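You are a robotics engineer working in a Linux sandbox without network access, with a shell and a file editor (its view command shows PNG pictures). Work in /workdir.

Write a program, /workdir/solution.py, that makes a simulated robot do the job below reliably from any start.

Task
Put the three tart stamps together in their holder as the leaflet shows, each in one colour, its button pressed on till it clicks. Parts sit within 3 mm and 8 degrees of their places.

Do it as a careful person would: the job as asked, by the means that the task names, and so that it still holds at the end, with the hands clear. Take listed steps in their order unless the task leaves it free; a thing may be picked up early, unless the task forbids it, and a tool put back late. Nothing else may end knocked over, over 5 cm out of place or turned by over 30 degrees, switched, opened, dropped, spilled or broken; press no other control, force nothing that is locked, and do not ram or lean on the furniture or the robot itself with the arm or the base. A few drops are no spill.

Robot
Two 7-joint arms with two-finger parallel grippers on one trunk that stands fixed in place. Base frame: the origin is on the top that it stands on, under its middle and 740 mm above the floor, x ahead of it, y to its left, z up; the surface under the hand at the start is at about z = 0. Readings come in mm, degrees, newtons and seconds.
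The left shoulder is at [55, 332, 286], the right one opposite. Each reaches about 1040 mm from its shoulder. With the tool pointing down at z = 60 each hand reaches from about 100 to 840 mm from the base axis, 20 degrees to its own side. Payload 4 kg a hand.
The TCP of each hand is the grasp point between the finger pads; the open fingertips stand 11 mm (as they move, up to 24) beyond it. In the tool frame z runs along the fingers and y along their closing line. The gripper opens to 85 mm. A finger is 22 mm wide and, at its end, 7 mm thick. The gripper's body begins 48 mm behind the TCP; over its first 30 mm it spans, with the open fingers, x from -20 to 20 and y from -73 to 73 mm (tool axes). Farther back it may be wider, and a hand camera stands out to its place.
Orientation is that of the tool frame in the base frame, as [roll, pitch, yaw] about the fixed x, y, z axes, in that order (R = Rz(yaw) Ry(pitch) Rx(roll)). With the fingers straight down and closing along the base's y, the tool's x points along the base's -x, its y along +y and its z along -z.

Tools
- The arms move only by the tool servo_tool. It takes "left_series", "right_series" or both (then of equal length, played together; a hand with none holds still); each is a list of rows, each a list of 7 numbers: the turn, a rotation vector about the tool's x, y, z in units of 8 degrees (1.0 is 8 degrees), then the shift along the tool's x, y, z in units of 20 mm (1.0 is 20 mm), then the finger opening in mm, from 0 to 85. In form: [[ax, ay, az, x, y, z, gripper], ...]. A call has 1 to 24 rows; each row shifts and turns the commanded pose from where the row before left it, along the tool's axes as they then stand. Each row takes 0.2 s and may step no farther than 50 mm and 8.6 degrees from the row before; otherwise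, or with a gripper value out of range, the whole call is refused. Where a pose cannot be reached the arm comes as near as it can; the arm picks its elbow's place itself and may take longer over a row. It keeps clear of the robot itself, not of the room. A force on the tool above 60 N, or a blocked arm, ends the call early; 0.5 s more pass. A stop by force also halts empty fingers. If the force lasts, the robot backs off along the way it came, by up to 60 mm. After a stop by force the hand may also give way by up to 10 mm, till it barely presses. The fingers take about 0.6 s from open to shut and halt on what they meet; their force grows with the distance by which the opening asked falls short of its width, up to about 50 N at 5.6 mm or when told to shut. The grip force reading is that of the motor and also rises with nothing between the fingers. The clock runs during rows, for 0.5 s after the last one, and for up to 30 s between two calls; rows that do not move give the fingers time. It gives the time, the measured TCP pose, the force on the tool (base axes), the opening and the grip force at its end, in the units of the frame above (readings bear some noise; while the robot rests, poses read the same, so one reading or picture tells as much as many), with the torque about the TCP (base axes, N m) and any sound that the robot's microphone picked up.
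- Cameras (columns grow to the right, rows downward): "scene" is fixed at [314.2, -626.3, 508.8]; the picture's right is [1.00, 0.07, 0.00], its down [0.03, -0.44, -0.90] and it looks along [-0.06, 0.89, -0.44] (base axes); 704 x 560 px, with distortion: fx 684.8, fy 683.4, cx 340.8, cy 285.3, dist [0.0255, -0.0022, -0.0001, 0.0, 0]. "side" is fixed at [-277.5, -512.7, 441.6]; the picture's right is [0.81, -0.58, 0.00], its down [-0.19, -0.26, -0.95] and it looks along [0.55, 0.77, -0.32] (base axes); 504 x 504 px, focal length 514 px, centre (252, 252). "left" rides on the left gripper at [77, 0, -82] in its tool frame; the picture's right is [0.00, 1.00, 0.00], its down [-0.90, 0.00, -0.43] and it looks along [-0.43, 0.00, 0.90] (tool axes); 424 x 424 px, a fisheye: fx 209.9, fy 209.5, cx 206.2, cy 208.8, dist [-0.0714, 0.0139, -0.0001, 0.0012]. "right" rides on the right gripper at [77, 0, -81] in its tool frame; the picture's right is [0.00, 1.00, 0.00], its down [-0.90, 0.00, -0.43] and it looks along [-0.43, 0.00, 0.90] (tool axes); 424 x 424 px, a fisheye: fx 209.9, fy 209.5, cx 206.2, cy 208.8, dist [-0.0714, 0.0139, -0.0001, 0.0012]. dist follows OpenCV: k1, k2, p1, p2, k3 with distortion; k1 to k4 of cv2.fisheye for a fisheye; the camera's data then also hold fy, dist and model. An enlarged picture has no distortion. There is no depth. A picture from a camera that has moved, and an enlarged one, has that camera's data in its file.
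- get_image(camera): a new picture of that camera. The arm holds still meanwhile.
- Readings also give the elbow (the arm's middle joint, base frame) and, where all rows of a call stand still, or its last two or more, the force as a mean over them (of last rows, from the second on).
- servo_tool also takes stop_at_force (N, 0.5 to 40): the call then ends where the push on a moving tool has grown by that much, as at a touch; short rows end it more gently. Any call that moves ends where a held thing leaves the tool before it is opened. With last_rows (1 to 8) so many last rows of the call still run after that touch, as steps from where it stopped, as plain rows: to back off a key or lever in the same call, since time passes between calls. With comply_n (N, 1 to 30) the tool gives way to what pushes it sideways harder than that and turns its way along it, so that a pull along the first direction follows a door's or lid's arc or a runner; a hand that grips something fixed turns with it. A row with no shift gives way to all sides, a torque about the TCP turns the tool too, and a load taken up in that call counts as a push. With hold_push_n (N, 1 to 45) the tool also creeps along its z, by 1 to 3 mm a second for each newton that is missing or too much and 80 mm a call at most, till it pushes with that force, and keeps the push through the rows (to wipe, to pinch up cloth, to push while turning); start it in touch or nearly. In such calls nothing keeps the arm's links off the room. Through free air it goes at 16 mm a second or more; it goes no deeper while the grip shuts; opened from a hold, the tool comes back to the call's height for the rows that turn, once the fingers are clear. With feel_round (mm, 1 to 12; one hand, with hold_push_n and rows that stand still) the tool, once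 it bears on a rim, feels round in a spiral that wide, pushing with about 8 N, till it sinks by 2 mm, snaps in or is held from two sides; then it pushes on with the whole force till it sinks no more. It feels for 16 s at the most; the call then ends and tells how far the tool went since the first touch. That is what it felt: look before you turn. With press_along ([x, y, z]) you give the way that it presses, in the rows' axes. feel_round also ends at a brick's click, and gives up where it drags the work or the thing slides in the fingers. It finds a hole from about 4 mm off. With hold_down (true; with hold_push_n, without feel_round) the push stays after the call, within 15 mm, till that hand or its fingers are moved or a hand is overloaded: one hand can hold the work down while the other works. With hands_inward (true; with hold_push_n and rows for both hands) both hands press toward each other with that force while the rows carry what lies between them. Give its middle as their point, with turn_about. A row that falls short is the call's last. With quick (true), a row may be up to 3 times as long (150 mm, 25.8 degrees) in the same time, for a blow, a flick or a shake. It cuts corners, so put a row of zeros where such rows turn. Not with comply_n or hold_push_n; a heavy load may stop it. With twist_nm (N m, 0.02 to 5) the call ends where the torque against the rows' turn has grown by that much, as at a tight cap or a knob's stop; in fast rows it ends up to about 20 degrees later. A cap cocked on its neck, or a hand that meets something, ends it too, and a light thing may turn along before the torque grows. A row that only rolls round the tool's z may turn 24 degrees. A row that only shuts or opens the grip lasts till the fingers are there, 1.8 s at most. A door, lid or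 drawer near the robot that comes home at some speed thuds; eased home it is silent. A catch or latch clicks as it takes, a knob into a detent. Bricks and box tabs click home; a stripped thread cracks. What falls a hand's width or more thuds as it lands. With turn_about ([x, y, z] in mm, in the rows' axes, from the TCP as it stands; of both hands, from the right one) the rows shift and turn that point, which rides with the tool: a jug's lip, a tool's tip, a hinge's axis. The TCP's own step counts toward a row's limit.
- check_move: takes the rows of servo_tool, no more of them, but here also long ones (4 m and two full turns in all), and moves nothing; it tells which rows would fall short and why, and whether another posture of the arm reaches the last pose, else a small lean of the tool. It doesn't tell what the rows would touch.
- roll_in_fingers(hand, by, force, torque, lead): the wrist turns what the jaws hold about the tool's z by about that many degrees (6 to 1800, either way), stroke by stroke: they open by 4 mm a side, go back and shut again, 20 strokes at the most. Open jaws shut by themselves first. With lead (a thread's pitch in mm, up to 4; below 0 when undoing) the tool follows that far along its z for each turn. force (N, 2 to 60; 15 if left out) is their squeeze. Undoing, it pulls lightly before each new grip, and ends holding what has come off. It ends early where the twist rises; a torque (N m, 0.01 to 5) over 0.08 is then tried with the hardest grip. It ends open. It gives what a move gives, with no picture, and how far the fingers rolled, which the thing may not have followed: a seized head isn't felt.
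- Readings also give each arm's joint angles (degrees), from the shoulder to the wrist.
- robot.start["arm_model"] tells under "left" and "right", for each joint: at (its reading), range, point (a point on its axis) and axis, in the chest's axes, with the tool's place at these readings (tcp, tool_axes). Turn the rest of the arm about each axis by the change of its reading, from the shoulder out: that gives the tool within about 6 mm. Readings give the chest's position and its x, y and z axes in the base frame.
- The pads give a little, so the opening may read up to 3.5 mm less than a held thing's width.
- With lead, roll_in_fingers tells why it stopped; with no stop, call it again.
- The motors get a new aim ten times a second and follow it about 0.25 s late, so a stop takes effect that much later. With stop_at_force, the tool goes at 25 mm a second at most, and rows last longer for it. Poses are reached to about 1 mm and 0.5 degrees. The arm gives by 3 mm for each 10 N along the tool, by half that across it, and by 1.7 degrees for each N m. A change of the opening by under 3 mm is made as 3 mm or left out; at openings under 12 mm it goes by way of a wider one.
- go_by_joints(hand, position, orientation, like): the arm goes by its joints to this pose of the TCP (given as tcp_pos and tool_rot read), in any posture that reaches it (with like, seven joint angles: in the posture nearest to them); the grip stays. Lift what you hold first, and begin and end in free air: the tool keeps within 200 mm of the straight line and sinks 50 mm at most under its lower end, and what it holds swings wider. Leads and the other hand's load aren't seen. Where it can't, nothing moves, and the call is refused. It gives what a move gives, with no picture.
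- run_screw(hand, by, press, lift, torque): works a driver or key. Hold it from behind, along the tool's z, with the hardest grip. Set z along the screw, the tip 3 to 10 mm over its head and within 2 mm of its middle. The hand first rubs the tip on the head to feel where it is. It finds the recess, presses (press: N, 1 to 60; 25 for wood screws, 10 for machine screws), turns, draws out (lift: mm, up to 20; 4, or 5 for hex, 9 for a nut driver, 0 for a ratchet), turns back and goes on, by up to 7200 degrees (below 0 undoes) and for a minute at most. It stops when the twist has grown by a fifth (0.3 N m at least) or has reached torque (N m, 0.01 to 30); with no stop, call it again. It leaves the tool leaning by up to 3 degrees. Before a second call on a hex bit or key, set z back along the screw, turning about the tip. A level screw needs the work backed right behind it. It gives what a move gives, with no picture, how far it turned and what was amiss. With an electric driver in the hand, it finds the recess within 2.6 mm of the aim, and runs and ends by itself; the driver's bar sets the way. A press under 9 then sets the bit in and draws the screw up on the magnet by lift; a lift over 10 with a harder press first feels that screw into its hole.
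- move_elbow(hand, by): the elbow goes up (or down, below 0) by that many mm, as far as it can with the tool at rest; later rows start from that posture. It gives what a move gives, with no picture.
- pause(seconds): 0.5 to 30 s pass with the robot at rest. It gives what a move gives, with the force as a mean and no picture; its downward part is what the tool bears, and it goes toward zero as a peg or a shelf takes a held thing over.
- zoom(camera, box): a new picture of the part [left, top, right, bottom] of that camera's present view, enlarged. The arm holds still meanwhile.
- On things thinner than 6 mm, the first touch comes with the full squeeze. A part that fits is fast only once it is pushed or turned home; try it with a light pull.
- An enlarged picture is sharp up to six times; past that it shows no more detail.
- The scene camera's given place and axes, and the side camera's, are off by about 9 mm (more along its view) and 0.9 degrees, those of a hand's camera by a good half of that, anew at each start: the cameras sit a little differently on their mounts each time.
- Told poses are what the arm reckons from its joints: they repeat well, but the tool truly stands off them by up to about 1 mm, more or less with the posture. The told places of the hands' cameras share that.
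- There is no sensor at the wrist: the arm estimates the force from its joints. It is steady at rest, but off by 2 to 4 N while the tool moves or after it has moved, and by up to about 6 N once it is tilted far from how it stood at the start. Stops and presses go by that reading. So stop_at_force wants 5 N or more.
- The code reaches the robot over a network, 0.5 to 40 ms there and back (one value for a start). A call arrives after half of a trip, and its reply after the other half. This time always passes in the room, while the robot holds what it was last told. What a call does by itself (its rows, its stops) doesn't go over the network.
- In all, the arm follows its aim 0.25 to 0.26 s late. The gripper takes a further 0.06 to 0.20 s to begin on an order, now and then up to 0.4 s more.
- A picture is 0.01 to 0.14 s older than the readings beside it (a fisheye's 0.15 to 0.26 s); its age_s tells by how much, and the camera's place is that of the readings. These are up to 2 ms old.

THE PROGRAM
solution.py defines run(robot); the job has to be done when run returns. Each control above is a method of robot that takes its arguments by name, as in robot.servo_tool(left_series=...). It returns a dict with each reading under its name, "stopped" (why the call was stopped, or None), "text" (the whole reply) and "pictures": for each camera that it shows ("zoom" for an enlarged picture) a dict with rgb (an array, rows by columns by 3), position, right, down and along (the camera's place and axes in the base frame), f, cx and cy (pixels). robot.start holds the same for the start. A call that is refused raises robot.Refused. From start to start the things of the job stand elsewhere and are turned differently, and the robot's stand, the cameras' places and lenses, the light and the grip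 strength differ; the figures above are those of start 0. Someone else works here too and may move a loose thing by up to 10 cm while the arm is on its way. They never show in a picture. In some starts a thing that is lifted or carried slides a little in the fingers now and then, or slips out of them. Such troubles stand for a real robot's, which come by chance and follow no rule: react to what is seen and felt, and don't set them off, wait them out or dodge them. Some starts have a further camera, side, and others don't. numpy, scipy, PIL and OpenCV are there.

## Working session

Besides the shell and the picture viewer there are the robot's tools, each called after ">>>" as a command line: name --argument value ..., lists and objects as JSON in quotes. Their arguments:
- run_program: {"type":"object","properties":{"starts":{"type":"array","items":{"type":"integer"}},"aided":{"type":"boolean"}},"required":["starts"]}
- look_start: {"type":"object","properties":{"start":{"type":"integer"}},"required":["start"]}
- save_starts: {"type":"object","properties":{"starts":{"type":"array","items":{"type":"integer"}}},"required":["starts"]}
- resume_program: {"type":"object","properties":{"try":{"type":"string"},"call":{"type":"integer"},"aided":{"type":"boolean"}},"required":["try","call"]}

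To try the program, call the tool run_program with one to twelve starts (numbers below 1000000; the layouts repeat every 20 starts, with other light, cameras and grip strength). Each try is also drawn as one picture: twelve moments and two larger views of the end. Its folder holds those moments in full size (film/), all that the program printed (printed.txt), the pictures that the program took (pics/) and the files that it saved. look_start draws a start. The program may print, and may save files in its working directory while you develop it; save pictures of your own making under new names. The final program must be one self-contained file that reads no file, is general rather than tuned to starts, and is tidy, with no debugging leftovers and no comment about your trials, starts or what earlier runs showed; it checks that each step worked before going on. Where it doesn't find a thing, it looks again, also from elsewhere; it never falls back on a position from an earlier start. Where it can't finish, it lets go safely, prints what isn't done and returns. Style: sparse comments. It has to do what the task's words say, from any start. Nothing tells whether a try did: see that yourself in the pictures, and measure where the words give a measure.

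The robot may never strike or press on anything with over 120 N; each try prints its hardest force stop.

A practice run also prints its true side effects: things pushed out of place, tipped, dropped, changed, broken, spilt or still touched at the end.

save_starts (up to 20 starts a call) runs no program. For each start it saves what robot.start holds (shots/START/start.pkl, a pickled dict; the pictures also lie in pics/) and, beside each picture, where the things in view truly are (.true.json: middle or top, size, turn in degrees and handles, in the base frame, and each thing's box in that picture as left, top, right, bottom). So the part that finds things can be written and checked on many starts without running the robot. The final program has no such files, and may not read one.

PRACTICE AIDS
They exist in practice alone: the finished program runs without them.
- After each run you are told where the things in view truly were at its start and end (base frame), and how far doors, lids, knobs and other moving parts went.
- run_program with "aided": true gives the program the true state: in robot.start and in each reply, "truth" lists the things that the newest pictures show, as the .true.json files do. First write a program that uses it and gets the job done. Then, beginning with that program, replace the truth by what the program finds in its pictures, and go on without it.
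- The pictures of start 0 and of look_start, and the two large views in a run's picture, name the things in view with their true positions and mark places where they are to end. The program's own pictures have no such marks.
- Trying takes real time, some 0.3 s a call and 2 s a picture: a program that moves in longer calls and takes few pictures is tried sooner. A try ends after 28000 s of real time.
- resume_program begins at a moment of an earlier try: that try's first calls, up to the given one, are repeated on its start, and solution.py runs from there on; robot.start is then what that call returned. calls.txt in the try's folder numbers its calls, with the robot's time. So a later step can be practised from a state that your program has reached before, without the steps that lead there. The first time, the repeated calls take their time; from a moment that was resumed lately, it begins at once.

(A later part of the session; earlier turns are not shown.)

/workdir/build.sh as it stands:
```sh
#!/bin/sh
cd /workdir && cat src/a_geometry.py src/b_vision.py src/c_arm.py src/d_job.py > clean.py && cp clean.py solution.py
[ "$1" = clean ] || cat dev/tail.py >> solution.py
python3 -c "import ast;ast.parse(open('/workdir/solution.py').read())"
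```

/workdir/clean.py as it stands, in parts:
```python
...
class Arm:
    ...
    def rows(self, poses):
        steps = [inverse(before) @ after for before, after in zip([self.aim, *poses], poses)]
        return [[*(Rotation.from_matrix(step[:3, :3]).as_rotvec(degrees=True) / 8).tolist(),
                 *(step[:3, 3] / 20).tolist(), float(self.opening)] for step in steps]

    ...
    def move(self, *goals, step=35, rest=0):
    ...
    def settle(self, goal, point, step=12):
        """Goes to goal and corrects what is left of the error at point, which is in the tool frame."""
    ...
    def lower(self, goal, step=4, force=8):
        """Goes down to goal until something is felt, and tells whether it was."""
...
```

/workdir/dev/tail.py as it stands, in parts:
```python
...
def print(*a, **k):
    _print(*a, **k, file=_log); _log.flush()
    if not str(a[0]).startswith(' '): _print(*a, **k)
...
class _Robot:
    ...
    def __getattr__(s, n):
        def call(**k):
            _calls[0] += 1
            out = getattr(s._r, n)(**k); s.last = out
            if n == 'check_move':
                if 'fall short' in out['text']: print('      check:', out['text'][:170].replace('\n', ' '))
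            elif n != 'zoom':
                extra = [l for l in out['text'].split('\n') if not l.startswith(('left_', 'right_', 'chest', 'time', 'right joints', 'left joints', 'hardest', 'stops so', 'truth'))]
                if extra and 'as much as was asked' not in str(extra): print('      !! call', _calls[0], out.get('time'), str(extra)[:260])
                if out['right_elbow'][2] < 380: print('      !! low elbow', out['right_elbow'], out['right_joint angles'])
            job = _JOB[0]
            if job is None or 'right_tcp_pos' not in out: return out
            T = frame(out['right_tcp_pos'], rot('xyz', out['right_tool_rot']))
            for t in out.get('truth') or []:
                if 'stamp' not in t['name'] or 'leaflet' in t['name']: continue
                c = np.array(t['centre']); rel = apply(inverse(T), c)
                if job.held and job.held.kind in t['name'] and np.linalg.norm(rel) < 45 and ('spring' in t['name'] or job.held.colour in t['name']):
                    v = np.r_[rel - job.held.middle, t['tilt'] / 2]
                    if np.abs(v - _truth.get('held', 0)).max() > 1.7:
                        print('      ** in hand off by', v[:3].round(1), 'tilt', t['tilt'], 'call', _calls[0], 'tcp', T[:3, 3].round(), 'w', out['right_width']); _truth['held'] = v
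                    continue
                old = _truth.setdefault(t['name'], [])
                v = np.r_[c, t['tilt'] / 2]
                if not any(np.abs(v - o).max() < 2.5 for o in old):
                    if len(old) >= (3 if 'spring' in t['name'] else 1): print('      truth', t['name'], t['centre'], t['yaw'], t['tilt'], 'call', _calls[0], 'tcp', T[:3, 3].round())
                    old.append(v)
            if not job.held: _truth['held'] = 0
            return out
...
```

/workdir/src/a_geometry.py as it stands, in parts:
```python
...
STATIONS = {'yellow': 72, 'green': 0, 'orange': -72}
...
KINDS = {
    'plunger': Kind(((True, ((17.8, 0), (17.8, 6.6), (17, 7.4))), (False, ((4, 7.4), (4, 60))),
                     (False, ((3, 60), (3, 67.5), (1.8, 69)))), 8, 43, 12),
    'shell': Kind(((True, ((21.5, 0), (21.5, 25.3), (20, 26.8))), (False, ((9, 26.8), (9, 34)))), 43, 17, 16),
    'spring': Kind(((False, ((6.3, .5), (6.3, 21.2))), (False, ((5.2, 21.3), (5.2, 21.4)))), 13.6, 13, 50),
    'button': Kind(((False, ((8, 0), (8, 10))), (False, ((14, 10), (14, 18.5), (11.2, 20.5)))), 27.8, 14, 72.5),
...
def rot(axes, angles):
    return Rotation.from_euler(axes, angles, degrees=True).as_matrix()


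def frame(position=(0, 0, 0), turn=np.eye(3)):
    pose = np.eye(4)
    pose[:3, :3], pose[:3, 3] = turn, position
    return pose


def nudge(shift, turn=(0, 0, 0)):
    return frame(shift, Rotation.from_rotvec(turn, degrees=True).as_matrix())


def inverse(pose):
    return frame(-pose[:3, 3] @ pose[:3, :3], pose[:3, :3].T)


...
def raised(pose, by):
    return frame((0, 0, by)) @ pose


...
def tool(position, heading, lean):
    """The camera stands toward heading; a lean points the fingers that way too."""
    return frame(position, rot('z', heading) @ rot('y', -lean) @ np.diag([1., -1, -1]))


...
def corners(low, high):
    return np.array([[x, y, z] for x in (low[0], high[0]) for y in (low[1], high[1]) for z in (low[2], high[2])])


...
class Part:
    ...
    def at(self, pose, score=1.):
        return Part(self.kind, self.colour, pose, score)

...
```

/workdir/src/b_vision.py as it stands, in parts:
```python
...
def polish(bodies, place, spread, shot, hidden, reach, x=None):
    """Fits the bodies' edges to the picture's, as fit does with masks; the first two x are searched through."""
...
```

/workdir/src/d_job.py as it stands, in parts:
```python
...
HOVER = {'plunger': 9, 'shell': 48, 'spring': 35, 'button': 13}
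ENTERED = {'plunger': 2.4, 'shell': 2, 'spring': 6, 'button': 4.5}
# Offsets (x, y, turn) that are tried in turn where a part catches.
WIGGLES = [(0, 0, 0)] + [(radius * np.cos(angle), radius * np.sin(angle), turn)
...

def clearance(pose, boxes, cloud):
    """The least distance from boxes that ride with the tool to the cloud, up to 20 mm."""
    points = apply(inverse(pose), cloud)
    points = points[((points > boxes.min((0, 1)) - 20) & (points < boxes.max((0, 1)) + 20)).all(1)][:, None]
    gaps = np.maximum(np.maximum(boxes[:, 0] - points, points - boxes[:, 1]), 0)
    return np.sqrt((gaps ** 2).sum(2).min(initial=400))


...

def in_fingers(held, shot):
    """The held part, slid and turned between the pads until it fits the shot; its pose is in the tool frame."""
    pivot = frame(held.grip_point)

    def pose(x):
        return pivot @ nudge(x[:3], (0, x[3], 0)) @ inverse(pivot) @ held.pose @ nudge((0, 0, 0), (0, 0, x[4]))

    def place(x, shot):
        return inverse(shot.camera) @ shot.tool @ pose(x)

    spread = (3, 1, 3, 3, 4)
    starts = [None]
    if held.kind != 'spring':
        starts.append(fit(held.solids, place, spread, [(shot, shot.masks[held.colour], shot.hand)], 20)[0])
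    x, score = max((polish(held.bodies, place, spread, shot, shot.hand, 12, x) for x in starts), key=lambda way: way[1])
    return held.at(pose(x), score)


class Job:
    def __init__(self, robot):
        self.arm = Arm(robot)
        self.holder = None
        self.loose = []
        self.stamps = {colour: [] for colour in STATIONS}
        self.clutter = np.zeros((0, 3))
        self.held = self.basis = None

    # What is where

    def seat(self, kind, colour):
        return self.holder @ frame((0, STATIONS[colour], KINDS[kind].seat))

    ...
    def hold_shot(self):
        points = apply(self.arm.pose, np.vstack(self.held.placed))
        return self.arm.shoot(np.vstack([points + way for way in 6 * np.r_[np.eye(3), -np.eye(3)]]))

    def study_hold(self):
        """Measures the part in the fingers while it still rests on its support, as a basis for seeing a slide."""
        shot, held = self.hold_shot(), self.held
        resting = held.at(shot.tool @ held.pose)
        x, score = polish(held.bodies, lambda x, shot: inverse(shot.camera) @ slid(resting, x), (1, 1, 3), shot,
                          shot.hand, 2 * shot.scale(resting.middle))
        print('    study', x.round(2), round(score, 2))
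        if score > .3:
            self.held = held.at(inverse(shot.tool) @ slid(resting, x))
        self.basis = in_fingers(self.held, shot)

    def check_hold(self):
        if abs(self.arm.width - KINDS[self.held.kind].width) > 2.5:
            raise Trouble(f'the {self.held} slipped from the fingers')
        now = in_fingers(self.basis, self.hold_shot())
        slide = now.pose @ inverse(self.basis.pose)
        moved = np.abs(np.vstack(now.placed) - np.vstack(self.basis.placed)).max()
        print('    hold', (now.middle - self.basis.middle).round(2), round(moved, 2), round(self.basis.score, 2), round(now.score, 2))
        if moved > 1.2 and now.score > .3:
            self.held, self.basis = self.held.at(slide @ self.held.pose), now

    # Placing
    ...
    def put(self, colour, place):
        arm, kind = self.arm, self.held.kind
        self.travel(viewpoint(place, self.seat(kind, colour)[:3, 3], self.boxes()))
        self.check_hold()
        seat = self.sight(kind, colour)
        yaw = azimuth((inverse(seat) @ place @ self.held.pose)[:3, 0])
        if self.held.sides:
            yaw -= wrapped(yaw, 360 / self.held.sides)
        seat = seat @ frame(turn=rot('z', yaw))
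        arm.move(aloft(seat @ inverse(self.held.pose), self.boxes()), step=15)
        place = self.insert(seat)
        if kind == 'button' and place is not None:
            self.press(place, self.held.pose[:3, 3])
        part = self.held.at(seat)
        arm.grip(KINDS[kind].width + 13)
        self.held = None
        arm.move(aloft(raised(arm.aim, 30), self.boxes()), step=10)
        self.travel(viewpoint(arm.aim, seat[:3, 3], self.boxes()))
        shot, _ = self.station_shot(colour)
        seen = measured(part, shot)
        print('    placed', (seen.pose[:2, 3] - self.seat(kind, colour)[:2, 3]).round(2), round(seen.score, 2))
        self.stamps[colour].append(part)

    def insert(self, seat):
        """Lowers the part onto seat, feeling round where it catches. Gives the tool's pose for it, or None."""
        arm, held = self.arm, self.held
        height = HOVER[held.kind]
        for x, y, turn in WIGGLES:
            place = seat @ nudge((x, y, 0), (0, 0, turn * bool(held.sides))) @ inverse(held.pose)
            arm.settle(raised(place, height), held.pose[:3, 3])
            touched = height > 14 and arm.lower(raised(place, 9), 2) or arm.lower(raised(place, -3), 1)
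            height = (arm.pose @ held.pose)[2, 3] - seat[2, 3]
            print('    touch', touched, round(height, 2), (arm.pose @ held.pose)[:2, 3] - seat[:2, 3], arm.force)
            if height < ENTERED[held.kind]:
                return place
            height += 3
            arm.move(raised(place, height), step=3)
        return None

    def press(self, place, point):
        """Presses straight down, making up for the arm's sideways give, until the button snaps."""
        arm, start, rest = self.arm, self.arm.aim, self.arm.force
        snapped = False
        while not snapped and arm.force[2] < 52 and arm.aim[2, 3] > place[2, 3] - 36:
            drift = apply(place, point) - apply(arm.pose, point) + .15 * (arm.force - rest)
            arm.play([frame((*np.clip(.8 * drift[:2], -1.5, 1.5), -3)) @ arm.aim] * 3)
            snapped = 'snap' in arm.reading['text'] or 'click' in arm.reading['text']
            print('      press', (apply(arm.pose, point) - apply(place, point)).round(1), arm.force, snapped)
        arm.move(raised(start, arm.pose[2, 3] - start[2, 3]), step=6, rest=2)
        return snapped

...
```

>>> run_program --starts '[43,44]' --aided true

```text
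start 43: the program ran to its end; ended at 612 s after 498 calls; force stops 0; side effects: none; picture: runs/013_start43/film.png
truly, at the start (base frame, mm): yellow stamp plunger middle [155.0, 231.0, 34.0], turned -123.0 degrees; yellow stamp shell middle [197.0, 95.0, 17.0], turned -36.0 degrees; stamp spring middle [345.0, 64.0, 11.0], turned -21.0 degrees; green stamp plunger middle [396.0, 150.0, 34.0], turned 143.0 degrees; green stamp shell middle [409.0, 61.0, 17.0], turned 65.0 degrees; stamp spring middle [383.0, 230.0, 11.0], turned -19.0 degrees; orange stamp plunger middle [379.0, 361.0, 34.0], turned 117.0 degrees; orange stamp shell middle [173.0, -113.0, 17.0], turned 60.0 degrees; stamp spring middle [212.0, 28.0, 11.0], turned -157.0 degrees; yellow stamp button middle [453.0, -109.0, 10.0], turned -109.0 degrees; green stamp button middle [235.0, 232.0, 10.0], turned 130.0 degrees; orange stamp button middle [434.0, -23.0, 10.0], turned -63.0 degrees; tart stamp leaflet middle [619.0, 90.0, 133.0], turned -90.0 degrees; brass thumb nut middle [370.0, -197.0, 9.0], turned -90.0 degrees; bearing block middle [280.0, -204.0, 15.0], turned -90.0 degrees; brass thumb nut middle [370.0, -255.0, 9.0], turned -90.0 degrees
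truly, at the end (base frame, mm): yellow stamp plunger middle [300.0, 162.0, 46.0], turned -125.0 degrees; yellow stamp shell middle [299.0, 163.0, 33.0], turned -36.0 degrees; stamp spring middle [299.0, 163.0, 61.0], turned -21.0 degrees; green stamp plunger middle [300.0, 89.0, 46.0], turned 180.0 degrees; green stamp shell middle [300.0, 89.0, 33.0], turned 90.0 degrees; stamp spring middle [300.0, 17.0, 61.0], turned -19.0 degrees; orange stamp plunger middle [300.0, 17.0, 46.0], turned 150.0 degrees; orange stamp shell middle [300.0, 17.0, 33.0], turned 90.0 degrees; stamp spring middle [301.0, 89.0, 61.0], turned -155.0 degrees; yellow stamp button middle [300.0, 162.0, 83.0], turned -68.0 degrees; green stamp button middle [300.0, 89.0, 83.0], turned 129.0 degrees; orange stamp button middle [300.0, 17.0, 83.0], turned -63.0 degrees; bearing block middle [280.0, -204.0, 15.0], turned -90.0 degrees; brass thumb nut middle [370.0, -197.0, 9.0], turned -90.0 degrees; bearing block middle [280.0, -256.0, 15.0], turned -90.0 degrees; brass thumb nut middle [370.0, -255.0, 9.0], turned -90.0 degrees
real s 569 calls 498 shots 85

start 44: the program ran to its end; ended at 623 s after 494 calls; force stops 0; side effects: none; picture: runs/013_start44/film.png
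truly, at the start (base frame, mm): yellow stamp plunger middle [393.0, 351.0, 34.0], turned -115.0 degrees; yellow stamp shell middle [288.0, 16.0, 17.0], turned -21.0 degrees; stamp spring middle [249.0, 370.0, 11.0], turned 13.0 degrees; green stamp plunger middle [184.0, 371.0, 34.0], turned 163.0 degrees; green stamp shell middle [193.0, 115.0, 17.0], turned -179.0 degrees; stamp spring middle [242.0, 215.0, 11.0], turned -118.0 degrees; orange stamp plunger middle [141.0, 194.0, 34.0], turned 136.0 degrees; orange stamp shell middle [464.0, 61.0, 17.0], turned -90.0 degrees; stamp spring middle [371.0, 270.0, 11.0], turned 2.0 degrees; yellow stamp button middle [350.0, -36.0, 10.0], turned 151.0 degrees; green stamp button middle [412.0, 260.0, 10.0], turned -77.0 degrees; orange stamp button middle [475.0, -20.0, 10.0], turned -36.0 degrees; brass thumb nut middle [370.0, -97.0, 9.0], turned -90.0 degrees; bearing block middle [280.0, -104.0, 15.0], turned -90.0 degrees; brass thumb nut middle [370.0, -155.0, 9.0], turned -90.0 degrees; bearing block middle [280.0, -156.0, 15.0], turned -90.0 degrees
truly, at the end (base frame, mm): yellow stamp plunger middle [301.0, 262.0, 46.0], turned -113.0 degrees; yellow stamp shell middle [301.0, 262.0, 33.0], turned -24.0 degrees; stamp spring middle [301.0, 118.0, 61.0], turned 11.0 degrees; green stamp plunger middle [300.0, 190.0, 46.0], turned 180.0 degrees; green stamp shell middle [300.0, 190.0, 33.0], turned 180.0 degrees; stamp spring middle [301.0, 262.0, 61.0], turned -99.0 degrees; orange stamp plunger middle [301.0, 118.0, 46.0], turned 150.0 degrees; orange stamp shell middle [301.0, 118.0, 33.0], turned -150.0 degrees; stamp spring middle [300.0, 190.0, 61.0], turned 23.0 degrees; yellow stamp button middle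 [301.0, 262.0, 83.0], turned 151.0 degrees; green stamp button middle [300.0, 190.0, 83.0], turned -77.0 degrees; orange stamp button middle [301.0, 118.0, 83.0], turned -14.0 degrees; bearing block middle [280.0, -104.0, 15.0], turned -90.0 degrees; brass thumb nut middle [370.0, -97.0, 9.0], turned -90.0 degrees; bearing block middle [280.0, -156.0, 15.0], turned -90.0 degrees; brass thumb nut middle [370.0, -155.0, 9.0], turned -90.0 degrees
real s 563 calls 494 shots 89
```

```bash
cd /workdir && grep -v "settle\|stock\|confirm" runs/013_start43/log.txt | cut -c1-170 | awk 'NR>1' | head -150
```

```text
  == yellow plunger call 25 shot 13 at [155.72 230.92] heading 45 -> 43 lean 0 -> 0 z 57
    take [155.12 231.27] 1.1 0.59
    study [ 0.35 -0.26 -0.14] 0.5
    hold [ 0.99 -0.1  -0.96] 1.78 0.55 0.5
    sight [-0.22  0.06] 0.1 1.0
      ** in hand off by [-1.9 -0.   0.8] tilt 1 call 45 tcp [299. 162. 161.] w 8.1
    touch True 1.2 [0.42 0.25] [0.4 1.1 1.5]
      truth yellow stamp plunger [300.0, 162.0, 46.0] -125.0 0 call 52 tcp [300. 162. 128.]
    placed [-0.28  0.17] 0.56
  == green plunger call 57 shot 19 at [397.35 150.47] heading 0 -> 36 lean 0 -> 0 z 57
    take [397.05 150.35] 53.1 0.54
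    study [ 0.5  -0.36 -0.09] 0.53
    hold [-0.05  0.04  0.41] 0.53 0.56 0.57
    sight [-0.12  0.3 ] -0.0 1.0
    touch False 0.0 [ 0.18 -0.45] [2.2 0.5 4.4]
      truth green stamp plunger [300.0, 90.0, 46.0] 180.0 0 call 82 tcp [299.  91. 129.]
    placed [-0.19 -0.02] 0.47
  == orange plunger call 87 shot 25 at [379.36 361.71] heading 75 -> 108 lean 20 -> 20 z 56
    take [379.19 362.  ] 27.4 0.66
    study [0.05 0.34 0.39] 0.43
    hold [-0.27  0.    0.33] 0.36 0.54 0.63
    sight [0.05 0.06] -0.0 1.0
      ** in hand off by [-3.4 -0.3  8.9] tilt 0 call 108 tcp [302.  13.  79.] w 8.1
    touch True 9.8 [-0.48 -0.07] [-1.3  0.8  0.1]
    touch True 13.39 [1.16 1.1 ] [-0.6 -0.8  1.9]
    touch True 9.73 [-0.6 -0.4] [2.4 2.1 0. ]
    touch True 12.62 [-0.77  0.97] [1.2 0.4 1.1]
    touch True 12.73 [ 0.64 -0.56] [1.  0.9 1.9]
    touch True 12.72 [-0.26  1.01] [-1.  -0.8  0.6]
    touch True 9.43 [-0.38 -0.62] [-1.3  2.3  1. ]
    touch True 11.99 [-0.74 -0.31] [ 0.4  0.6 -1.1]
    touch True 12.42 [0.66 0.64] [ 0.2 -1.3  0.3]
    touch True 13.42 [1.25 2.01] [0.8 1.6 1.3]
    touch True 11.95 [-0.68 -0.8 ] [ 0.9  2.8 -0.4]
    touch True 13.33 [-1.86  1.96] [-1.4  0.7  1.8]
    touch True 13.49 [ 2.98 -0.74] [0.2 0.8 2.5]
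      ** in hand off by [-5.1 -3.  16.4] tilt 0 call 175 tcp [304.  13.  86.] w 21.6
      truth orange stamp plunger [300.0, 18.0, 46.0] 149.0 0 call 176 tcp [304.  12. 130.]
    placed [-0.17  0.02] 0.61
  == yellow shell call 181 shot 31 at [197.89  95.65] heading 45 -> 45 lean 0 -> 0 z 29
    take [198.08  96.22] -1.8 0.61
    study [ 0.15 -0.01  0.05] 0.65
      ** in hand off by [-1.7 -0.4 -0.2] tilt 0 call 196 tcp [198.  96. 132.] w 43.2
    hold [ 0.01  0.06 -0.08] 0.23 0.68 0.63
    sight [-0.48  0.04] -2.3 0.53
    touch False -0.0 [0.22 0.86] [-0.9  1.5  6. ]
      truth yellow stamp shell [299.0, 162.0, 33.0] -36.0 0 call 205 tcp [300. 162. 125.]
    placed [-0.81  0.6 ] 0.7
  == green shell call 210 shot 37 at [409.71  61.55] heading 65 -> 90 lean 0 -> 0 z 29
    take [409.32  61.9 ] 65.0 0.65
    study [ 0.23  0.24 -0.12] 0.57
    hold [-0.15 -0.03  0.15] 0.18 0.62 0.63
    sight [-0.6  -0.31] 90.0 0.47
    touch False -0.1 [0.46 0.04] [0.4 1.3 3.6]
      ** in hand off by [-0.9 -0.4 -2.1] tilt 0 call 237 tcp [300.  90.  43.] w 55.9
      truth green stamp shell [300.0, 89.0, 33.0] 90.0 0 call 238 tcp [301.  89. 125.]
    placed [-0.36 -0.84] 0.66
  == orange shell call 243 shot 43 at [ 173.06 -113.12] heading 59 -> 90 lean -10 -> -10 z 29
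    take [ 173.5  -112.19] 30.0 0.66
    study [ 0.11 -0.09  0.15] 0.61
    hold [-0.07 -0.08  0.02] 0.19 0.72 0.67
    sight [-0.43  0.1 ] 59.1 0.54
      ** in hand off by [-1.9 -0.1  0.5] tilt 0 call 267 tcp [299.  20.  93.] w 43.2
    touch False 0.1 [-0.08  0.23] [1.1 3.4 5.6]
      truth orange stamp shell [299.0, 17.0, 33.0] 89.0 0 call 271 tcp [300.  20. 126.]
    placed [-1.08 -0.28] 0.67
  == steel spring call 276 shot 49 at [344.62  63.68] heading 0 -> -0 lean -20 -> -20 z 38
    take [346.61  64.01] 0.8 0.58
    study [ 0.13 -0.07  0.16] 0.57
      ** in hand off by [-1.8  0.2  0.8] tilt 1 call 292 tcp [356.  63. 146.] w 13.1
    hold [-1.32 -0.19  1.85] 1.98 0.61 0.49
    sight [-0.49  0.48] -2.2 0.6
      ** in hand off by [ 0.1 -0.1 -1.4] tilt 1 call 296 tcp [312. 162. 147.] w 13.1
    touch True 21.42 [0.38 0.67] [ 1.7  2.8 -0.2]
    touch True 21.32 [ 1.28 -0.03] [2.2 0.7 3.2]
    touch False -1.18 [-1.02 -0.13] [0.3 0.4 5.7]
      truth stamp spring [299.0, 162.0, 61.0] -22.0 0 call 310 tcp [311. 162. 130.]
    placed [-0.18  0.62] 0.66
  == steel spring call 315 shot 55 at [213.12  28.03] heading 15 -> 16 lean -10 -> -10 z 29
    take [213.29  28.93] 0.4 0.49
    study [ 0.15  0.1  -0.47] 0.48
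      ** in hand off by [-1.9  0.3  0.1] tilt 0 call 328 tcp [216.  29. 136.] w 13.1
    hold [-0.16  0.06  0.18] 0.2 0.65 0.64
    sight [-0.05 -0.83] 90.1 0.61
    touch True 22.5 [-0.45  0.79] [1.8 1.5 1.5]
    touch False 0.0 [1.28 0.42] [-0.3 -0.1  6. ]
      truth stamp spring [300.0, 89.0, 61.0] -155.0 0 call 344 tcp [305.  90. 130.]
    placed [ 0.56 -0.44] 0.76
  == steel spring call 349 shot 61 at [383.7  229.09] heading 0 -> -0 lean 10 -> 10 z 29
    take [383.64 229.98] 0.3 0.48
    study [ 0.36 -0.11  0.01] 0.58
    hold [-0.13 -0.04  0.16] 0.2 0.59 0.51
    sight [-0.5  -0.51] 59.0 0.79
      ** in hand off by [-1.8  0.  -0.5] tilt 0 call 366 tcp [298.  18. 134.] w 13.1
    touch True 0.3 [ 0.37 -0.41] [-1.3  1.9  0.8]
      truth stamp spring [299.0, 18.0, 61.0] -19.0 0 call 374 tcp [297.  18. 130.]
    placed [-0.95 -0.31] 0.86
  == yellow button call 379 shot 67 at [ 454.56 -108.69] heading -30 -> 10 lean 20 -> 20 z 29
    take [ 454.02 -108.7 ] -0.7 0.65
    study [ 0.02 -0.34  0.12] 0.57
    hold [-0.35 -0.07  0.44] 0.66 0.61 0.63
    sight [-0.58  0.49] -2.0 0.75
    touch False 1.42 [0.96 0.92] [-0.2  0.2  5.2]
      press [0.9 0.7 1.1] [-0.2  0.8 10.2] False
      press [0.7 0.5 1.1] [ 0.2  0.8 15.1] False
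      press [0.8 0.8 1. ] [-0.1 -0.1 19. ] False
      press [1.1 1.  0.5] [ 0.9 -0.5 23.9] False
      !! call 407 502.7 ['heard: snap']
      press [ 0.8  0.3 -0.3] [-0.5 -2.  29. ] True
      truth yellow stamp button [300.0, 162.0, 83.0] -68.0 0 call 410 tcp [294. 162. 133.]
    placed [-0.42  0.67] 0.75
  == green button call 415 shot 73 at [234.98 232.15] heading 105 -> 105 lean 0 -> 0 z 28
    take [234.14 232.51] -0.4 0.55
    study [ 0.13  0.08 -0.11] 0.36
    hold [-0.08  0.    0.07] 0.19 0.63 0.59
    sight [-0.26 -0.56] 90.0 0.71
    touch True 1.4 [0.02 0.34] [-0.5  1.   0.9]
      press [-0.   0.3  1.2] [-0.7  3.1  4.5] False
      press [0.5 0.9 1.2] [-1.1  1.8 10.2] False
      press [0.9 1.3 1. ] [-1.9  1.5 15.7] False
      press [0.9 1.4 0.9] [-0.7  1.9 20.1] False
      press [0.8 1.2 0.9] [-0.5  2.6 23.3] False
      press [0.8 1.4 0.8] [ 0.3  2.2 28.3] False
      !! call 445 548.7 ['heard: snap']
      press [ 0.3  1.1 -0.1] [ 0.5  2.9 32.6] True
      truth green stamp button [300.0, 89.0, 83.0] 129.0 0 call 448 tcp [300.  89. 130.]
    placed [0.01 0.04] 0.61
  == orange button call 453 shot 79 at [434.93 -23.27] heading 90 -> 90 lean 10 -> 10 z 29
    take [434.6  -22.23] 0.4 0.48
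    study [ 0.14  0.15 -0.12] 0.48
    hold [-0.26  0.01  0.24] 0.31 0.65 0.63
    sight [-0.83 -0.86] 59.0 0.75
    touch True 5.71 [-0.26  0.17] [-0.3  1.8 -0.7]
    touch True 1.41 [0.8  0.57] [0.1 0.4 0.9]
      press [0.  0.6 1.1] [-0.9  0.3  5.8] False
      press [0.3 0.7 1. ] [-2.   0.5 11.5] False
      press [0.7 1.2 0.7] [-2.5  0.9 16.7] False
      press [0.5 1.  0.6] [-0.9  1.4 22.5] False
      !! call 489 601.5 ['heard: snap']
      press [ 0.2  0.9 -0.4] [-2.5  1.9 27.3] True
      truth orange stamp button [300.0, 17.0, 83.0] -63.0 0 call 492 tcp [300.  14. 131.]
    placed [-0.28 -0.16] 0.71
real s 569 calls 498 shots 85
```

```bash
cd /workdir && sed -n 98,113p runs/013_start43/calls.txt | cut -c1-200; grep "\*\*\|touch\|!!\|hold\|check\|==" runs/013_start44/log.txt | cut -c1-150; grep settle runs/013_start4[34]/log.txt | awk '{print $NF}' | wc -l; grep settle runs/013_start44/log.txt | head -30 | tr '\n' ' ' | tr -s ' '
```

```text
98 124.1 s servo_tool
99 125.4 s servo_tool
100 127.1 s servo_tool
101 127.1 s zoom
102 127.3 s check_move
103 129.0 s servo_tool
104 132.7 s servo_tool
105 132.7 s zoom
106 132.9 s zoom
107 134.7 s servo_tool
108 137.4 s servo_tool
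109 138.7 s servo_tool
110 140.0 s servo_tool
111 141.3 s servo_tool
112 142.7 s servo_tool
113 143.6 s servo_tool
  holder [300.16 190.44] 0.25 eye [1.64 2.   2.56] [0.18 0.67 0.06]
  == yellow plunger call 25 shot 13 at [394.59 353.62] heading 60 -> 62 lean 20 -> 20 z 56
    hold [-0.01  0.07  0.12] 0.16 0.51 0.52
    touch False 0.31 [0.07 0.13] [-0.1 -2.3  6.8]
  == green plunger call 54 shot 19 at [184.54 373.46] heading 105 -> 122 lean 20 -> 20 z 56
    hold [ 0.27  0.31 -0.11] 0.53 0.51 0.61
    touch True 3.19 [-0.09 -0.01] [-0.3 -1.2  2.3]
    touch True 3.8 [0.21 1.53] [-0.9 -0.5  1.8]
    touch False -0.0 [ 0.07 -0.66] [-0.6 -0.5  4.7]
      ** in hand off by [ 1.2  0.4 -1.7] tilt 0 call 88 tcp [302. 186.  66.] w 21.2
  == orange plunger call 94 shot 25 at [141.45 196.13] heading 15 -> 30 lean 0 -> 0 z 57
    hold [ 0.17 -0.02 -0.26] 0.34 0.56 0.57
    touch False -0.1 [ 0.01 -0.2 ] [-0.8 -1.6  6.8]
  == yellow shell call 125 shot 31 at [288.8   19.31] heading 45 -> 44 lean 0 -> 0 z 29
  == yellow shell call 139 shot 35 at [220.77  61.01] heading 75 -> 74 lean 0 -> 0 z 29
    hold [ 0.04  0.02 -0.07] 0.08 0.73 0.67
    touch False -0.0 [0.11 0.43] [ 0.  -0.3  5.2]
      ** in hand off by [-0.4  0.5 -1.8] tilt 0 call 163 tcp [300. 264.  44.] w 55.9
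  == green shell call 169 shot 41 at [191.98 115.59] heading 91 -> 90 lean 0 -> 0 z 29
    hold [-0.05  0.01 -0.  ] 0.09 0.72 0.68
    touch False 0.1 [0.53 0.4 ] [-1.5 -0.7  4.7]
  == orange shell call 200 shot 47 at [464.18  62.76] heading 151 -> 90 lean -10 -> -10 z 29
    hold [-0.   -0.02 -0.03] 0.06 0.7 0.69
    touch False -0.3 [ 0.87 -0.56] [-1.8 -1.   7.2]
  == steel spring call 232 shot 53 at [240.91 214.99] heading 0 -> 19 lean 10 -> 10 z 29
    hold [ 0.02  0.06 -0.19] 0.23 0.56 0.56
    touch True 22.52 [0.71 0.39] [-0.8  0.6  2.6]
    touch True 22.62 [0.8 0.3] [-1.  -0.6  1.2]
    touch True 22.52 [-0.99 -0.11] [-1.2 -0.8  2.1]
    touch True 22.59 [0.17 0.62] [-0.5 -1.6  1.6]
    touch False 0.11 [ 0.67 -0.75] [-1.1 -0.6  7.1]
  == steel spring call 281 shot 59 at [371.56 271.46] heading 0 -> 20 lean 10 -> 10 z 29
    hold [ 0.27 -0.1  -0.44] 0.48 0.58 0.59
    touch True 22.71 [0.04 0.93] [-0.8 -0.3  1.3]
    touch True 22.61 [1.24 1.03] [-1.6 -0.6  1.4]
    touch False 0.12 [-1.01 -0.26] [-1.5 -1.2  7.7]
  == steel spring call 316 shot 65 at [248.59 370.23] heading 105 -> 104 lean 20 -> 20 z 30
    hold [ 0.22  0.09 -0.34] 0.37 0.68 0.7
    touch False 0.01 [ 0.55 -0.19] [-0.6 -2.   4.8]
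  == yellow button call 349 shot 71 at [350.43 -35.75] heading 105 -> 106 lean 0 -> 0 z 28
    hold [ 0.19 -0.04  1.07] 1.3 0.65 0.61
    touch True 7.36 [0.32 0.33] [-0.9 -0.7  1. ]
    touch True 7.96 [1.82 0.33] [-0.7 -0.8  1.2]
    touch True 7.36 [0.12 0.33] [-1.  -0.8  0.8]
    touch True 8.46 [0.32 1.33] [-1.2 -0.2  1.2]
    touch False 1.45 [-0.07 -0.92] [-0.2  0.1  7.4]
      !! call 398 502.3 ['heard: snap']
  == green button call 406 shot 77 at [412.19 260.86] heading 90 -> 90 lean 10 -> 10 z 29
    hold [-0.14  0.    0.16] 0.19 0.65 0.62
    touch True 6.89 [0.36 0.28] [-0.2 -1.5  2.4]
    touch True 7.29 [1.46 0.08] [-0.9 -0.6  0.8]
    touch True 6.49 [-0.74 -0.02] [-0.8 -0.5  2. ]
    touch True 6.99 [0.26 0.38] [-0.4 -0.3  0. ]
    touch False 0.71 [ 0.2  -1.18] [-1.  -0.8  7.7]
      !! call 452 569.3 ['heard: snap']
  == orange button call 460 shot 83 at [474.68 -18.65] heading -15 -> 7 lean 30 -> 30 z 29
    hold [ 0.14  0.04 -0.18] 0.24 0.76 0.71
    touch True 1.3 [0.5  0.29] [-0.1  0.1  2.2]
      !! call 485 611.4 ['heard: snap']
80
 settle [-0.22 -0.18 -0.63] call 34 settle [ 0.05 -0.61 -0.09] call 46 settle [ 0.24 0.18 -0.34] call 65 settle [ 0.31 -0.21 -0.21] call 77 settle [-0.08 -0.17 0.31] call 80 settle [ 0.37 -0.45 0.1 ] call 86 settle [0.5 0.77 0.3 ] call 106 settle [-0.23 -0.24 0.2 ] call 117 settle [-0.14 0.46 0.1 ] call 151 settle [-0.09 0.33 0.1 ] call 160 settle [-0.62 0.21 -0.5 ] call 181 settle [ 0.33 -0.1 -0.4 ] call 191 settle [-0.42 0.18 0.19] call 212 settle [ 0.27 0.09 -0.1 ] call 223 settle [ 0.05 -0.19 0.95] call 244 settle [ 0.21 0.19 -0.18] call 254 settle [-0.34 0.35 -0.2 ] call 260 settle [-0.25 -0.16 -0.1 ] call 263 settle [-0.55 -0.25 -0.2 ] call 269 settle [-0.07 -0.33 0.1 ] call 272 settle [ 0.16 -0.02 -0.14] call 290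 settle [-0.16 0.23 -0.39] call 300 settle [-0.2 -0.03 -0.4 ] call 303 settle [-0.02 -0.11 -0.1 ] call 307 settle [-0.41 -0.25 -0.11] call 328 settle [ 0.43 -0.03 -0. ] call 340 settle [0.22 0.22 0.08] call 361 settle [ 0.02 0.53 -0.24] call 373 settle [ 0.32 -0.09 -0.3 ] call 376 settle [ 0.62 0.34 -0.1 ] call 382 
```

```bash
cd /workdir && python3 - <<'EOF'
s=open('src/d_job.py').read()
a=s.index("# Offsets (x, y, turn)"); b=s.index("def clearance")
s=s[:a]+'''# Offsets (x, y, turn) that are tried one after another where a part catches.
WIGGLES = [(0, 0, 0)] + [(*rot('z', first + angle)[:2, 0] * radius, turn)
                         for radius, first in ((1.2, 0), (2, 30), (2.6, 0))
                         for angle, turn in zip((0, 120, 240, 60, 180, 300), (0, 2, -2, 0, 3.5, -3.5))]


'''+s[b:]
a=s.index("def in_fingers"); b=s.index("class Job:")
s=s[:a]+'''def in_fingers(held, shot, drops):
    """The held part, in the tool frame, slid between the pads until it fits the shot; drops are tried first."""
    down = -shot.tool[2, :3]
    across, pivot = np.cross((0, 1, 0), down), frame(held.grip_point)

    def pose(x):
        shift = x[0] * down + (0, x[1], 0) + x[2] * across
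        return pivot @ nudge(shift, (0, x[3], 0)) @ inverse(pivot) @ held.pose @ nudge((0, 0, 0), (0, 0, x[4]))

    fits = [polish(held.bodies, lambda x, shot: inverse(shot.camera) @ shot.tool @ pose(x), (8, .7, .7, 3, 4), shot,
                   shot.hand, 10, np.array([drop, 0., 0, 0, 0])) for drop in drops]
    x, score = max(fits, key=lambda found: found[1] - .03 * (abs(found[0][0]) > 1))
    return held.at(pose(x), score)


'''+s[b:]
s=s.replace("self.basis = in_fingers(self.held, shot)","self.basis = in_fingers(self.held, shot, (0,))")
s=s.replace('''    def check_hold(self):
        if abs''','''    def has_slid(self):
        """Looks at the held part, and takes any slide in the fingers into account."""
        if abs''')
s=s.replace("now = in_fingers(self.basis, self.hold_shot())","now = in_fingers(self.basis, self.hold_shot(), np.arange(-4, 17, 2))")
s=s.replace('''        if moved > 1.2 and now.score > .3:
            self.held, self.basis = self.held.at(slide @ self.held.pose), now
''','''        if moved < 1.2 or now.score < .3:
            return False
        self.held, self.basis = self.held.at(slide @ self.held.pose), now
        return True
''')
s=s.replace("        self.check_hold()\n","        self.has_slid()\n")
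s=s.replace("for way in 6 * np.r_[np.eye(3), -np.eye(3)]]))","for way in corners((-3, -3, -14), (3, 3, 4))]))")
a=s.index("        height = HOVER[held.kind]\n"); b=s.index("    def press(")
s=s[:a].replace("        arm, held = self.arm, self.held\n","        arm, kind = self.arm, self.held.kind\n")+'''        height, caught, wiggles = HOVER[kind], -np.inf, list(WIGGLES)
        for _ in range(len(WIGGLES) + 3):
            x, y, turn = wiggles[0]
            shift = self.bias + (x, y, 0)
            place = frame(shift) @ seat @ nudge((0, 0, 0), (0, 0, turn * bool(self.held.sides))) @ inverse(self.held.pose)
            arm.settle(raised(place, height), self.held.pose[:3, 3])
            touched = height > 14 and arm.lower(raised(place, 9), 2) or arm.lower(raised(place, -3), 1)
            height = (arm.pose @ self.held.pose)[2, 3] - seat[2, 3]
            print('    touch', touched, round(height, 2), shift[:2].round(1), (arm.pose @ self.held.pose)[:2, 3] - seat[:2, 3], arm.force)
            if height < ENTERED[kind]:
                self.bias = (self.bias + shift) / 2
                return place
            arm.move(raised(place, height + 3), step=3, rest=2)
            if abs(height - caught) < 3 or not self.has_slid():
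                wiggles = wiggles[1:] + wiggles[:1]
            caught, height = height, (arm.aim @ self.held.pose)[2, 3] - seat[2, 3]
        return None

'''+s[b:]
s=s.replace("        self.held = self.basis = None\n","        self.held = self.basis = None\n        self.bias = np.zeros(3)\n")
open('src/d_job.py','w').write(s)
s=open('dev/tail.py').read()
s=s.replace("np.abs(v - _truth.get('held', 0)).max() > 1.7","np.abs(v - _truth.get('held', 0)).max() > 2.4 and out['right_width'] < KINDS[job.held.kind].width + 3")
s=s.replace("""                if not any(np.abs(v - o).max() < 2.5 for o in old):
                    if len(old) >= (3 if 'spring' in t['name'] else 1):""","""                if not any(np.abs(v - o).max() < 2.5 for o in old):
                    kind = t['name'].split()[-1]
                    home = job.holder is not None and t['tilt'] < 3 and any(np.abs(c - Part(kind, 'green', job.seat(kind, k)).middle).max() < 2.5 for k in STATIONS)
                    if len(old) >= (3 if 'spring' in t['name'] else 1) and not home:""")
open('dev/tail.py','w').write(s)
EOF
./build.sh; cat > dev/sum.py <<'EOF'
import sys,re,glob
for D in [d for p in sys.argv[1:] for d in sorted(glob.glob('/workdir/runs/'+p))]:
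    print('#',D.split('/')[-1]); cur=None; rows=[]
    for l in open(D+'/log.txt'):
        l=l.rstrip(); t=l.strip()
        if t.startswith('=='):
            m=re.match(r'== (\w)\w* (\w\w)\w* call (\d+) shot (\d+) at (\[.*?\]) (.*)',t)
            cur=[f'{m[1]}{m[2]} c{m[3]} s{m[4]} '+re.sub(r'heading | -> |lean ',lambda k:{'heading ':'h',' -> ':'>','lean ':'l'}[k[0]],m[6])]; rows.append(cur)
        elif cur is None:
            if t.startswith(('!!','check','Not')): rows.append([t[:150]])
        elif t.startswith('touch'): cur.append('t%.1f'%float(t.split()[2]))
        elif t.startswith('hold'):
            v=t.split(']')[1].split()
            if float(v[0])>1.2 or float(v[2])<.42: cur.append(re.sub(r'\s+',' ',t))
        elif t.startswith(('take','confirm','study','sight','placed')):
            if float(t.split()[-1])<.42 or t.startswith(('sight','placed')) and max(abs(float(x)) for x in t.split('[')[1].split(']')[0].split())>1.5: cur.append(re.sub(r'\s+',' ',t))
        elif t.startswith('press'):
            if t.endswith('True'): cur.append('snap %s N'%t.split(']')[1].split()[-1])
        elif t.startswith(('settle','stock','real')) or 'heard: snap' in t: pass
        else: cur.append(re.sub(r'\s+',' ',t)[:170])
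    quiet=[]
    for r in rows:
        if all(re.match(r't-?\d|snap',x) for x in r[1:]) and 1<len(r)<7: quiet.append(r[0].split()[0]+':'+','.join(x.replace('snap ','').replace(' ','') for x in r[1:]))
        else: print('  ',' | '.join(r))
    print('   ok',' '.join(quiet))
EOF
python3 dev/sum.py 013_start44
```

```text
# 013_start44
   ypl c25 s13 h60>62 l20>20 z 56 | t0.3 | truth yellow stamp plunger [300.0, 263.0, 46.0] -114.0 0 call 49 tcp [297. 258. 131.]
   gpl c54 s19 h105>122 l20>20 z 56 | t3.2 | t3.8 | t-0.0 | ** in hand off by [ 1.2 0.4 -1.7] tilt 0 call 88 tcp [302. 186. 66.] w 21.2 | truth green stamp plunger [300.0, 190.0, 46.0] 179.0 0 call 89 tcp [302. 186. 131.]
   opl c94 s25 h15>30 l0>0 z 57 | t-0.1 | truth orange stamp plunger [300.0, 118.0, 46.0] 150.0 0 call 120 tcp [300. 119. 128.]
   ysh c125 s31 h45>44 l0>0 z 29 | truth yellow stamp shell [228.0, 56.0, 17.0] -23.0 0 call 129 tcp [288. 16. 72.] | truth yellow stamp shell [223.0, 60.0, 17.0] -23.0 0 call 130 tcp [288. 16. 62.] | take [290.91 17.46] -0.7 0.00 | confirm [290.54 17.91] -0.7 0.00
   ysh c139 s35 h75>74 l0>0 z 29 | t-0.0 | ** in hand off by [-0.4 0.5 -1.8] tilt 0 call 163 tcp [300. 264. 44.] w 55.9 | truth yellow stamp shell [300.0, 263.0, 33.0] -24.0 0 call 164 tcp [300. 263. 126.]
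   gsh c169 s41 h91>90 l0>0 z 29 | t0.1 | truth green stamp shell [300.0, 191.0, 33.0] 180.0 0 call 195 tcp [300. 191. 125.]
   osh c200 s47 h151>90 l-10>-10 z 29 | t-0.3 | truth orange stamp shell [301.0, 118.0, 33.0] -150.0 0 call 227 tcp [301. 120. 126.]
   ssp c232 s53 h0>19 l10>10 z 29 | t22.5 | t22.6 | t22.5 | t22.6 | t0.1 | truth stamp spring [300.0, 263.0, 61.0] -99.0 0 call 276 tcp [296. 261. 130.]
   ssp c281 s59 h0>20 l10>10 z 29 | t22.7 | t22.6 | t0.1 | truth stamp spring [299.0, 191.0, 61.0] 23.0 0 call 311 tcp [296. 189. 129.] | placed [-1.96 0.95] 0.74
   ssp c316 s65 h105>104 l20>20 z 30 | t0.0 | truth stamp spring [301.0, 118.0, 61.0] 11.0 0 call 344 tcp [302. 111. 131.]
   ybu c349 s71 h105>106 l0>0 z 28 | study [-0.41 -0.2 -0.75] 0.38 | hold [ 0.19 -0.04 1.07] 1.3 0.65 0.61 | sight [0.15 1.69] -1.5 0.81 | t7.4 | t8.0 | t7.4 | t8.5 | t1.4 | snap 35.2 N | truth yellow stamp button [301.0, 262.0, 83.0] 151.0 0 call 401 tcp [301. 263. 130.]
   gbu c406 s77 h90>90 l10>10 z 29 | t6.9 | t7.3 | t6.5 | t7.0 | t0.7 | snap 31. N | truth green stamp button [300.0, 190.0, 83.0] -77.0 0 call 455 tcp [300. 186. 130.]
   obu c460 s83 h-15>7 l30>30 z 29 | t1.3 | snap 17.7 N | truth orange stamp button [301.0, 118.0, 83.0] -14.0 0 call 488 tcp [292. 117. 132.]
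   ok 
```

>>> run_program --starts '[50,56,40]' --aided true

```text
start 50: the program ran to its end; ended at 527 s after 419 calls; force stops 0; side effects: none; picture: runs/014_start50/film.png
truly, at the start (base frame, mm): yellow stamp plunger middle [401.0, 276.0, 34.0], turned 62.0 degrees; yellow stamp shell middle [368.0, -126.0, 17.0], turned 98.0 degrees; stamp spring middle [345.0, 310.0, 11.0], turned -150.0 degrees; green stamp plunger middle [397.0, 358.0, 34.0], turned -2.0 degrees; green stamp shell middle [398.0, -13.0, 17.0], turned 20.0 degrees; stamp spring middle [349.0, 117.0, 11.0], turned 48.0 degrees; orange stamp plunger middle [269.0, 261.0, 34.0], turned -104.0 degrees; orange stamp shell middle [149.0, 104.0, 17.0], turned 109.0 degrees; stamp spring middle [303.0, -119.0, 11.0], turned 64.0 degrees; yellow stamp button middle [168.0, 221.0, 10.0], turned 160.0 degrees; green stamp button middle [345.0, 250.0, 10.0], turned -176.0 degrees; orange stamp button middle [86.0, -3.0, 10.0], turned -72.0 degrees; tart stamp leaflet middle [569.0, 90.0, 133.0], turned -90.0 degrees; brass thumb nut middle [320.0, -197.0, 9.0], turned -90.0 degrees; bearing block middle [230.0, -204.0, 15.0], turned -90.0 degrees; brass thumb nut middle [320.0, -255.0, 9.0], turned -90.0 degrees
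truly, at the end (base frame, mm): yellow stamp plunger middle [250.0, 161.0, 46.0], turned 45.0 degrees; yellow stamp shell middle [250.0, 161.0, 33.0], turned 98.0 degrees; stamp spring middle [249.0, 17.0, 61.0], turned -111.0 degrees; green stamp plunger middle [250.0, 90.0, 46.0], turned 90.0 degrees; green stamp shell middle [250.0, 90.0, 33.0], turned 0.0 degrees; stamp spring middle [250.0, 161.0, 61.0], turned 47.0 degrees; orange stamp plunger middle [250.0, 18.0, 46.0], turned -90.0 degrees; orange stamp shell middle [249.0, 17.0, 33.0], turned 150.0 degrees; stamp spring middle [250.0, 89.0, 61.0], turned 65.0 degrees; yellow stamp button middle [250.0, 161.0, 83.0], turned 159.0 degrees; green stamp button middle [250.0, 90.0, 83.0], turned -176.0 degrees; orange stamp button middle [250.0, 18.0, 83.0], turned -11.0 degrees; brass thumb nut middle [320.0, -197.0, 9.0], turned -90.0 degrees; bearing block middle [230.0, -204.0, 15.0], turned -90.0 degrees; tart stamp leaflet middle [569.0, 90.0, 133.0], turned -90.0 degrees; bearing block middle [230.0, -256.0, 15.0], turned -90.0 degrees
real s 501 calls 419 shots 86

start 56: the program ran to its end; ended at 532 s after 431 calls; force stops 0; side effects: none; picture: runs/014_start56/film.png
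truly, at the start (base frame, mm): yellow stamp plunger middle [103.0, 96.0, 34.0], turned 156.0 degrees; yellow stamp shell middle [345.0, -86.0, 17.0], turned 158.0 degrees; stamp spring middle [347.0, 202.0, 11.0], turned 38.0 degrees; green stamp plunger middle [262.0, 301.0, 34.0], turned 48.0 degrees; green stamp shell middle [374.0, 51.0, 17.0], turned -13.0 degrees; stamp spring middle [345.0, 148.0, 11.0], turned -135.0 degrees; orange stamp plunger middle [381.0, 312.0, 34.0], turned -116.0 degrees; orange stamp shell middle [94.0, -40.0, 17.0], turned -61.0 degrees; stamp spring middle [177.0, 6.0, 11.0], turned 108.0 degrees; yellow stamp button middle [174.0, -102.0, 10.0], turned 120.0 degrees; green stamp button middle [162.0, 231.0, 10.0], turned 7.0 degrees; orange stamp button middle [245.0, -129.0, 10.0], turned -167.0 degrees; tart stamp leaflet middle [567.0, 24.0, 133.0], turned -89.0 degrees; brass thumb nut middle [320.0, -197.0, 9.0], turned -90.0 degrees; bearing block middle [230.0, -204.0, 15.0], turned -90.0 degrees; brass thumb nut middle [320.0, -255.0, 9.0], turned -90.0 degrees
truly, at the end (base frame, mm): yellow stamp plunger middle [250.0, 162.0, 46.0], turned 153.0 degrees; yellow stamp shell middle [250.0, 162.0, 33.0], turned 158.0 degrees; stamp spring middle [251.0, 18.0, 61.0], turned 44.0 degrees; green stamp plunger middle [250.0, 90.0, 46.0], turned 90.0 degrees; green stamp shell middle [250.0, 90.0, 33.0], turned 0.0 degrees; stamp spring middle [250.0, 90.0, 61.0], turned -135.0 degrees; orange stamp plunger middle [250.0, 18.0, 46.0], turned -90.0 degrees; orange stamp shell middle [250.0, 18.0, 33.0], turned 30.0 degrees; stamp spring middle [249.0, 162.0, 61.0], turned 107.0 degrees; yellow stamp button middle [250.0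, 162.0, 83.0], turned 121.0 degrees; green stamp button middle [250.0, 90.0, 83.0], turned 7.0 degrees; orange stamp button middle [250.0, 18.0, 83.0], turned -167.0 degrees; tart stamp leaflet middle [567.0, 24.0, 133.0], turned -89.0 degrees; brass thumb nut middle [320.0, -197.0, 9.0], turned -90.0 degrees; bearing block middle [230.0, -204.0, 15.0], turned -90.0 degrees; bearing block middle [230.0, -256.0, 15.0], turned -90.0 degrees
real s 506 calls 431 shots 94

start 40: the program ran to its end; ended at 134 s after 105 calls; force stops 0; side effects: none; picture: runs/014_start40/film.png
truly, at the start (base frame, mm): yellow stamp plunger middle [226.0, 303.0, 34.0], turned -106.0 degrees; yellow stamp shell middle [151.0, 51.0, 17.0], turned 164.0 degrees; stamp spring middle [419.0, 256.0, 11.0], turned 87.0 degrees; green stamp plunger middle [319.0, 389.0, 34.0], turned 167.0 degrees; green stamp shell middle [330.0, -63.0, 17.0], turned -92.0 degrees; stamp spring middle [80.0, 60.0, 11.0], turned 15.0 degrees; orange stamp plunger middle [326.0, 109.0, 34.0], turned 176.0 degrees; orange stamp shell middle [402.0, -106.0, 17.0], turned -37.0 degrees; stamp spring middle [113.0, 132.0, 11.0], turned -28.0 degrees; yellow stamp button middle [159.0, 260.0, 10.0], turned 113.0 degrees; green stamp button middle [338.0, 196.0, 10.0], turned -6.0 degrees; orange stamp button middle [335.0, 53.0, 10.0], turned 125.0 degrees; tart stamp leaflet middle [560.0, 87.0, 133.0], turned -92.0 degrees; brass thumb nut middle [320.0, -147.0, 9.0], turned -90.0 degrees; bearing block middle [230.0, -154.0, 15.0], turned -90.0 degrees; brass thumb nut middle [320.0, -205.0, 9.0], turned -90.0 degrees
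truly, at the end (base frame, mm): yellow stamp plunger middle [250.0, 212.0, 46.0], turned -106.0 degrees; yellow stamp shell middle [151.0, 51.0, 17.0], turned 164.0 degrees; stamp spring middle [419.0, 256.0, 11.0], turned 87.0 degrees; green stamp plunger middle [270.0, 172.0, 50.0], turned -122.0 degrees; green stamp shell middle [330.0, -63.0, 17.0], turned -92.0 degrees; stamp spring middle [80.0, 60.0, 11.0], turned 15.0 degrees; orange stamp plunger middle [326.0, 109.0, 34.0], turned 176.0 degrees; orange stamp shell middle [402.0, -106.0, 17.0], turned -37.0 degrees; stamp spring middle [113.0, 132.0, 11.0], turned -28.0 degrees; yellow stamp button middle [159.0, 260.0, 10.0], turned 113.0 degrees; green stamp button middle [338.0, 196.0, 10.0], turned -6.0 degrees; orange stamp button middle [335.0, 53.0, 10.0], turned 125.0 degrees; brass thumb nut middle [320.0, -147.0, 9.0], turned -90.0 degrees; bearing block middle [230.0, -154.0, 15.0], turned -90.0 degrees; tart stamp leaflet middle [560.0, 87.0, 133.0], turned -92.0 degrees; bearing block middle [230.0, -206.0, 15.0], turned -90.0 degrees
green plunger: stopped in row 8 (right hand): the held thing left the tool; the commanded pose is now the measured one
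Not done: the green plunger is not in place
real s 125 calls 105 shots 42
```

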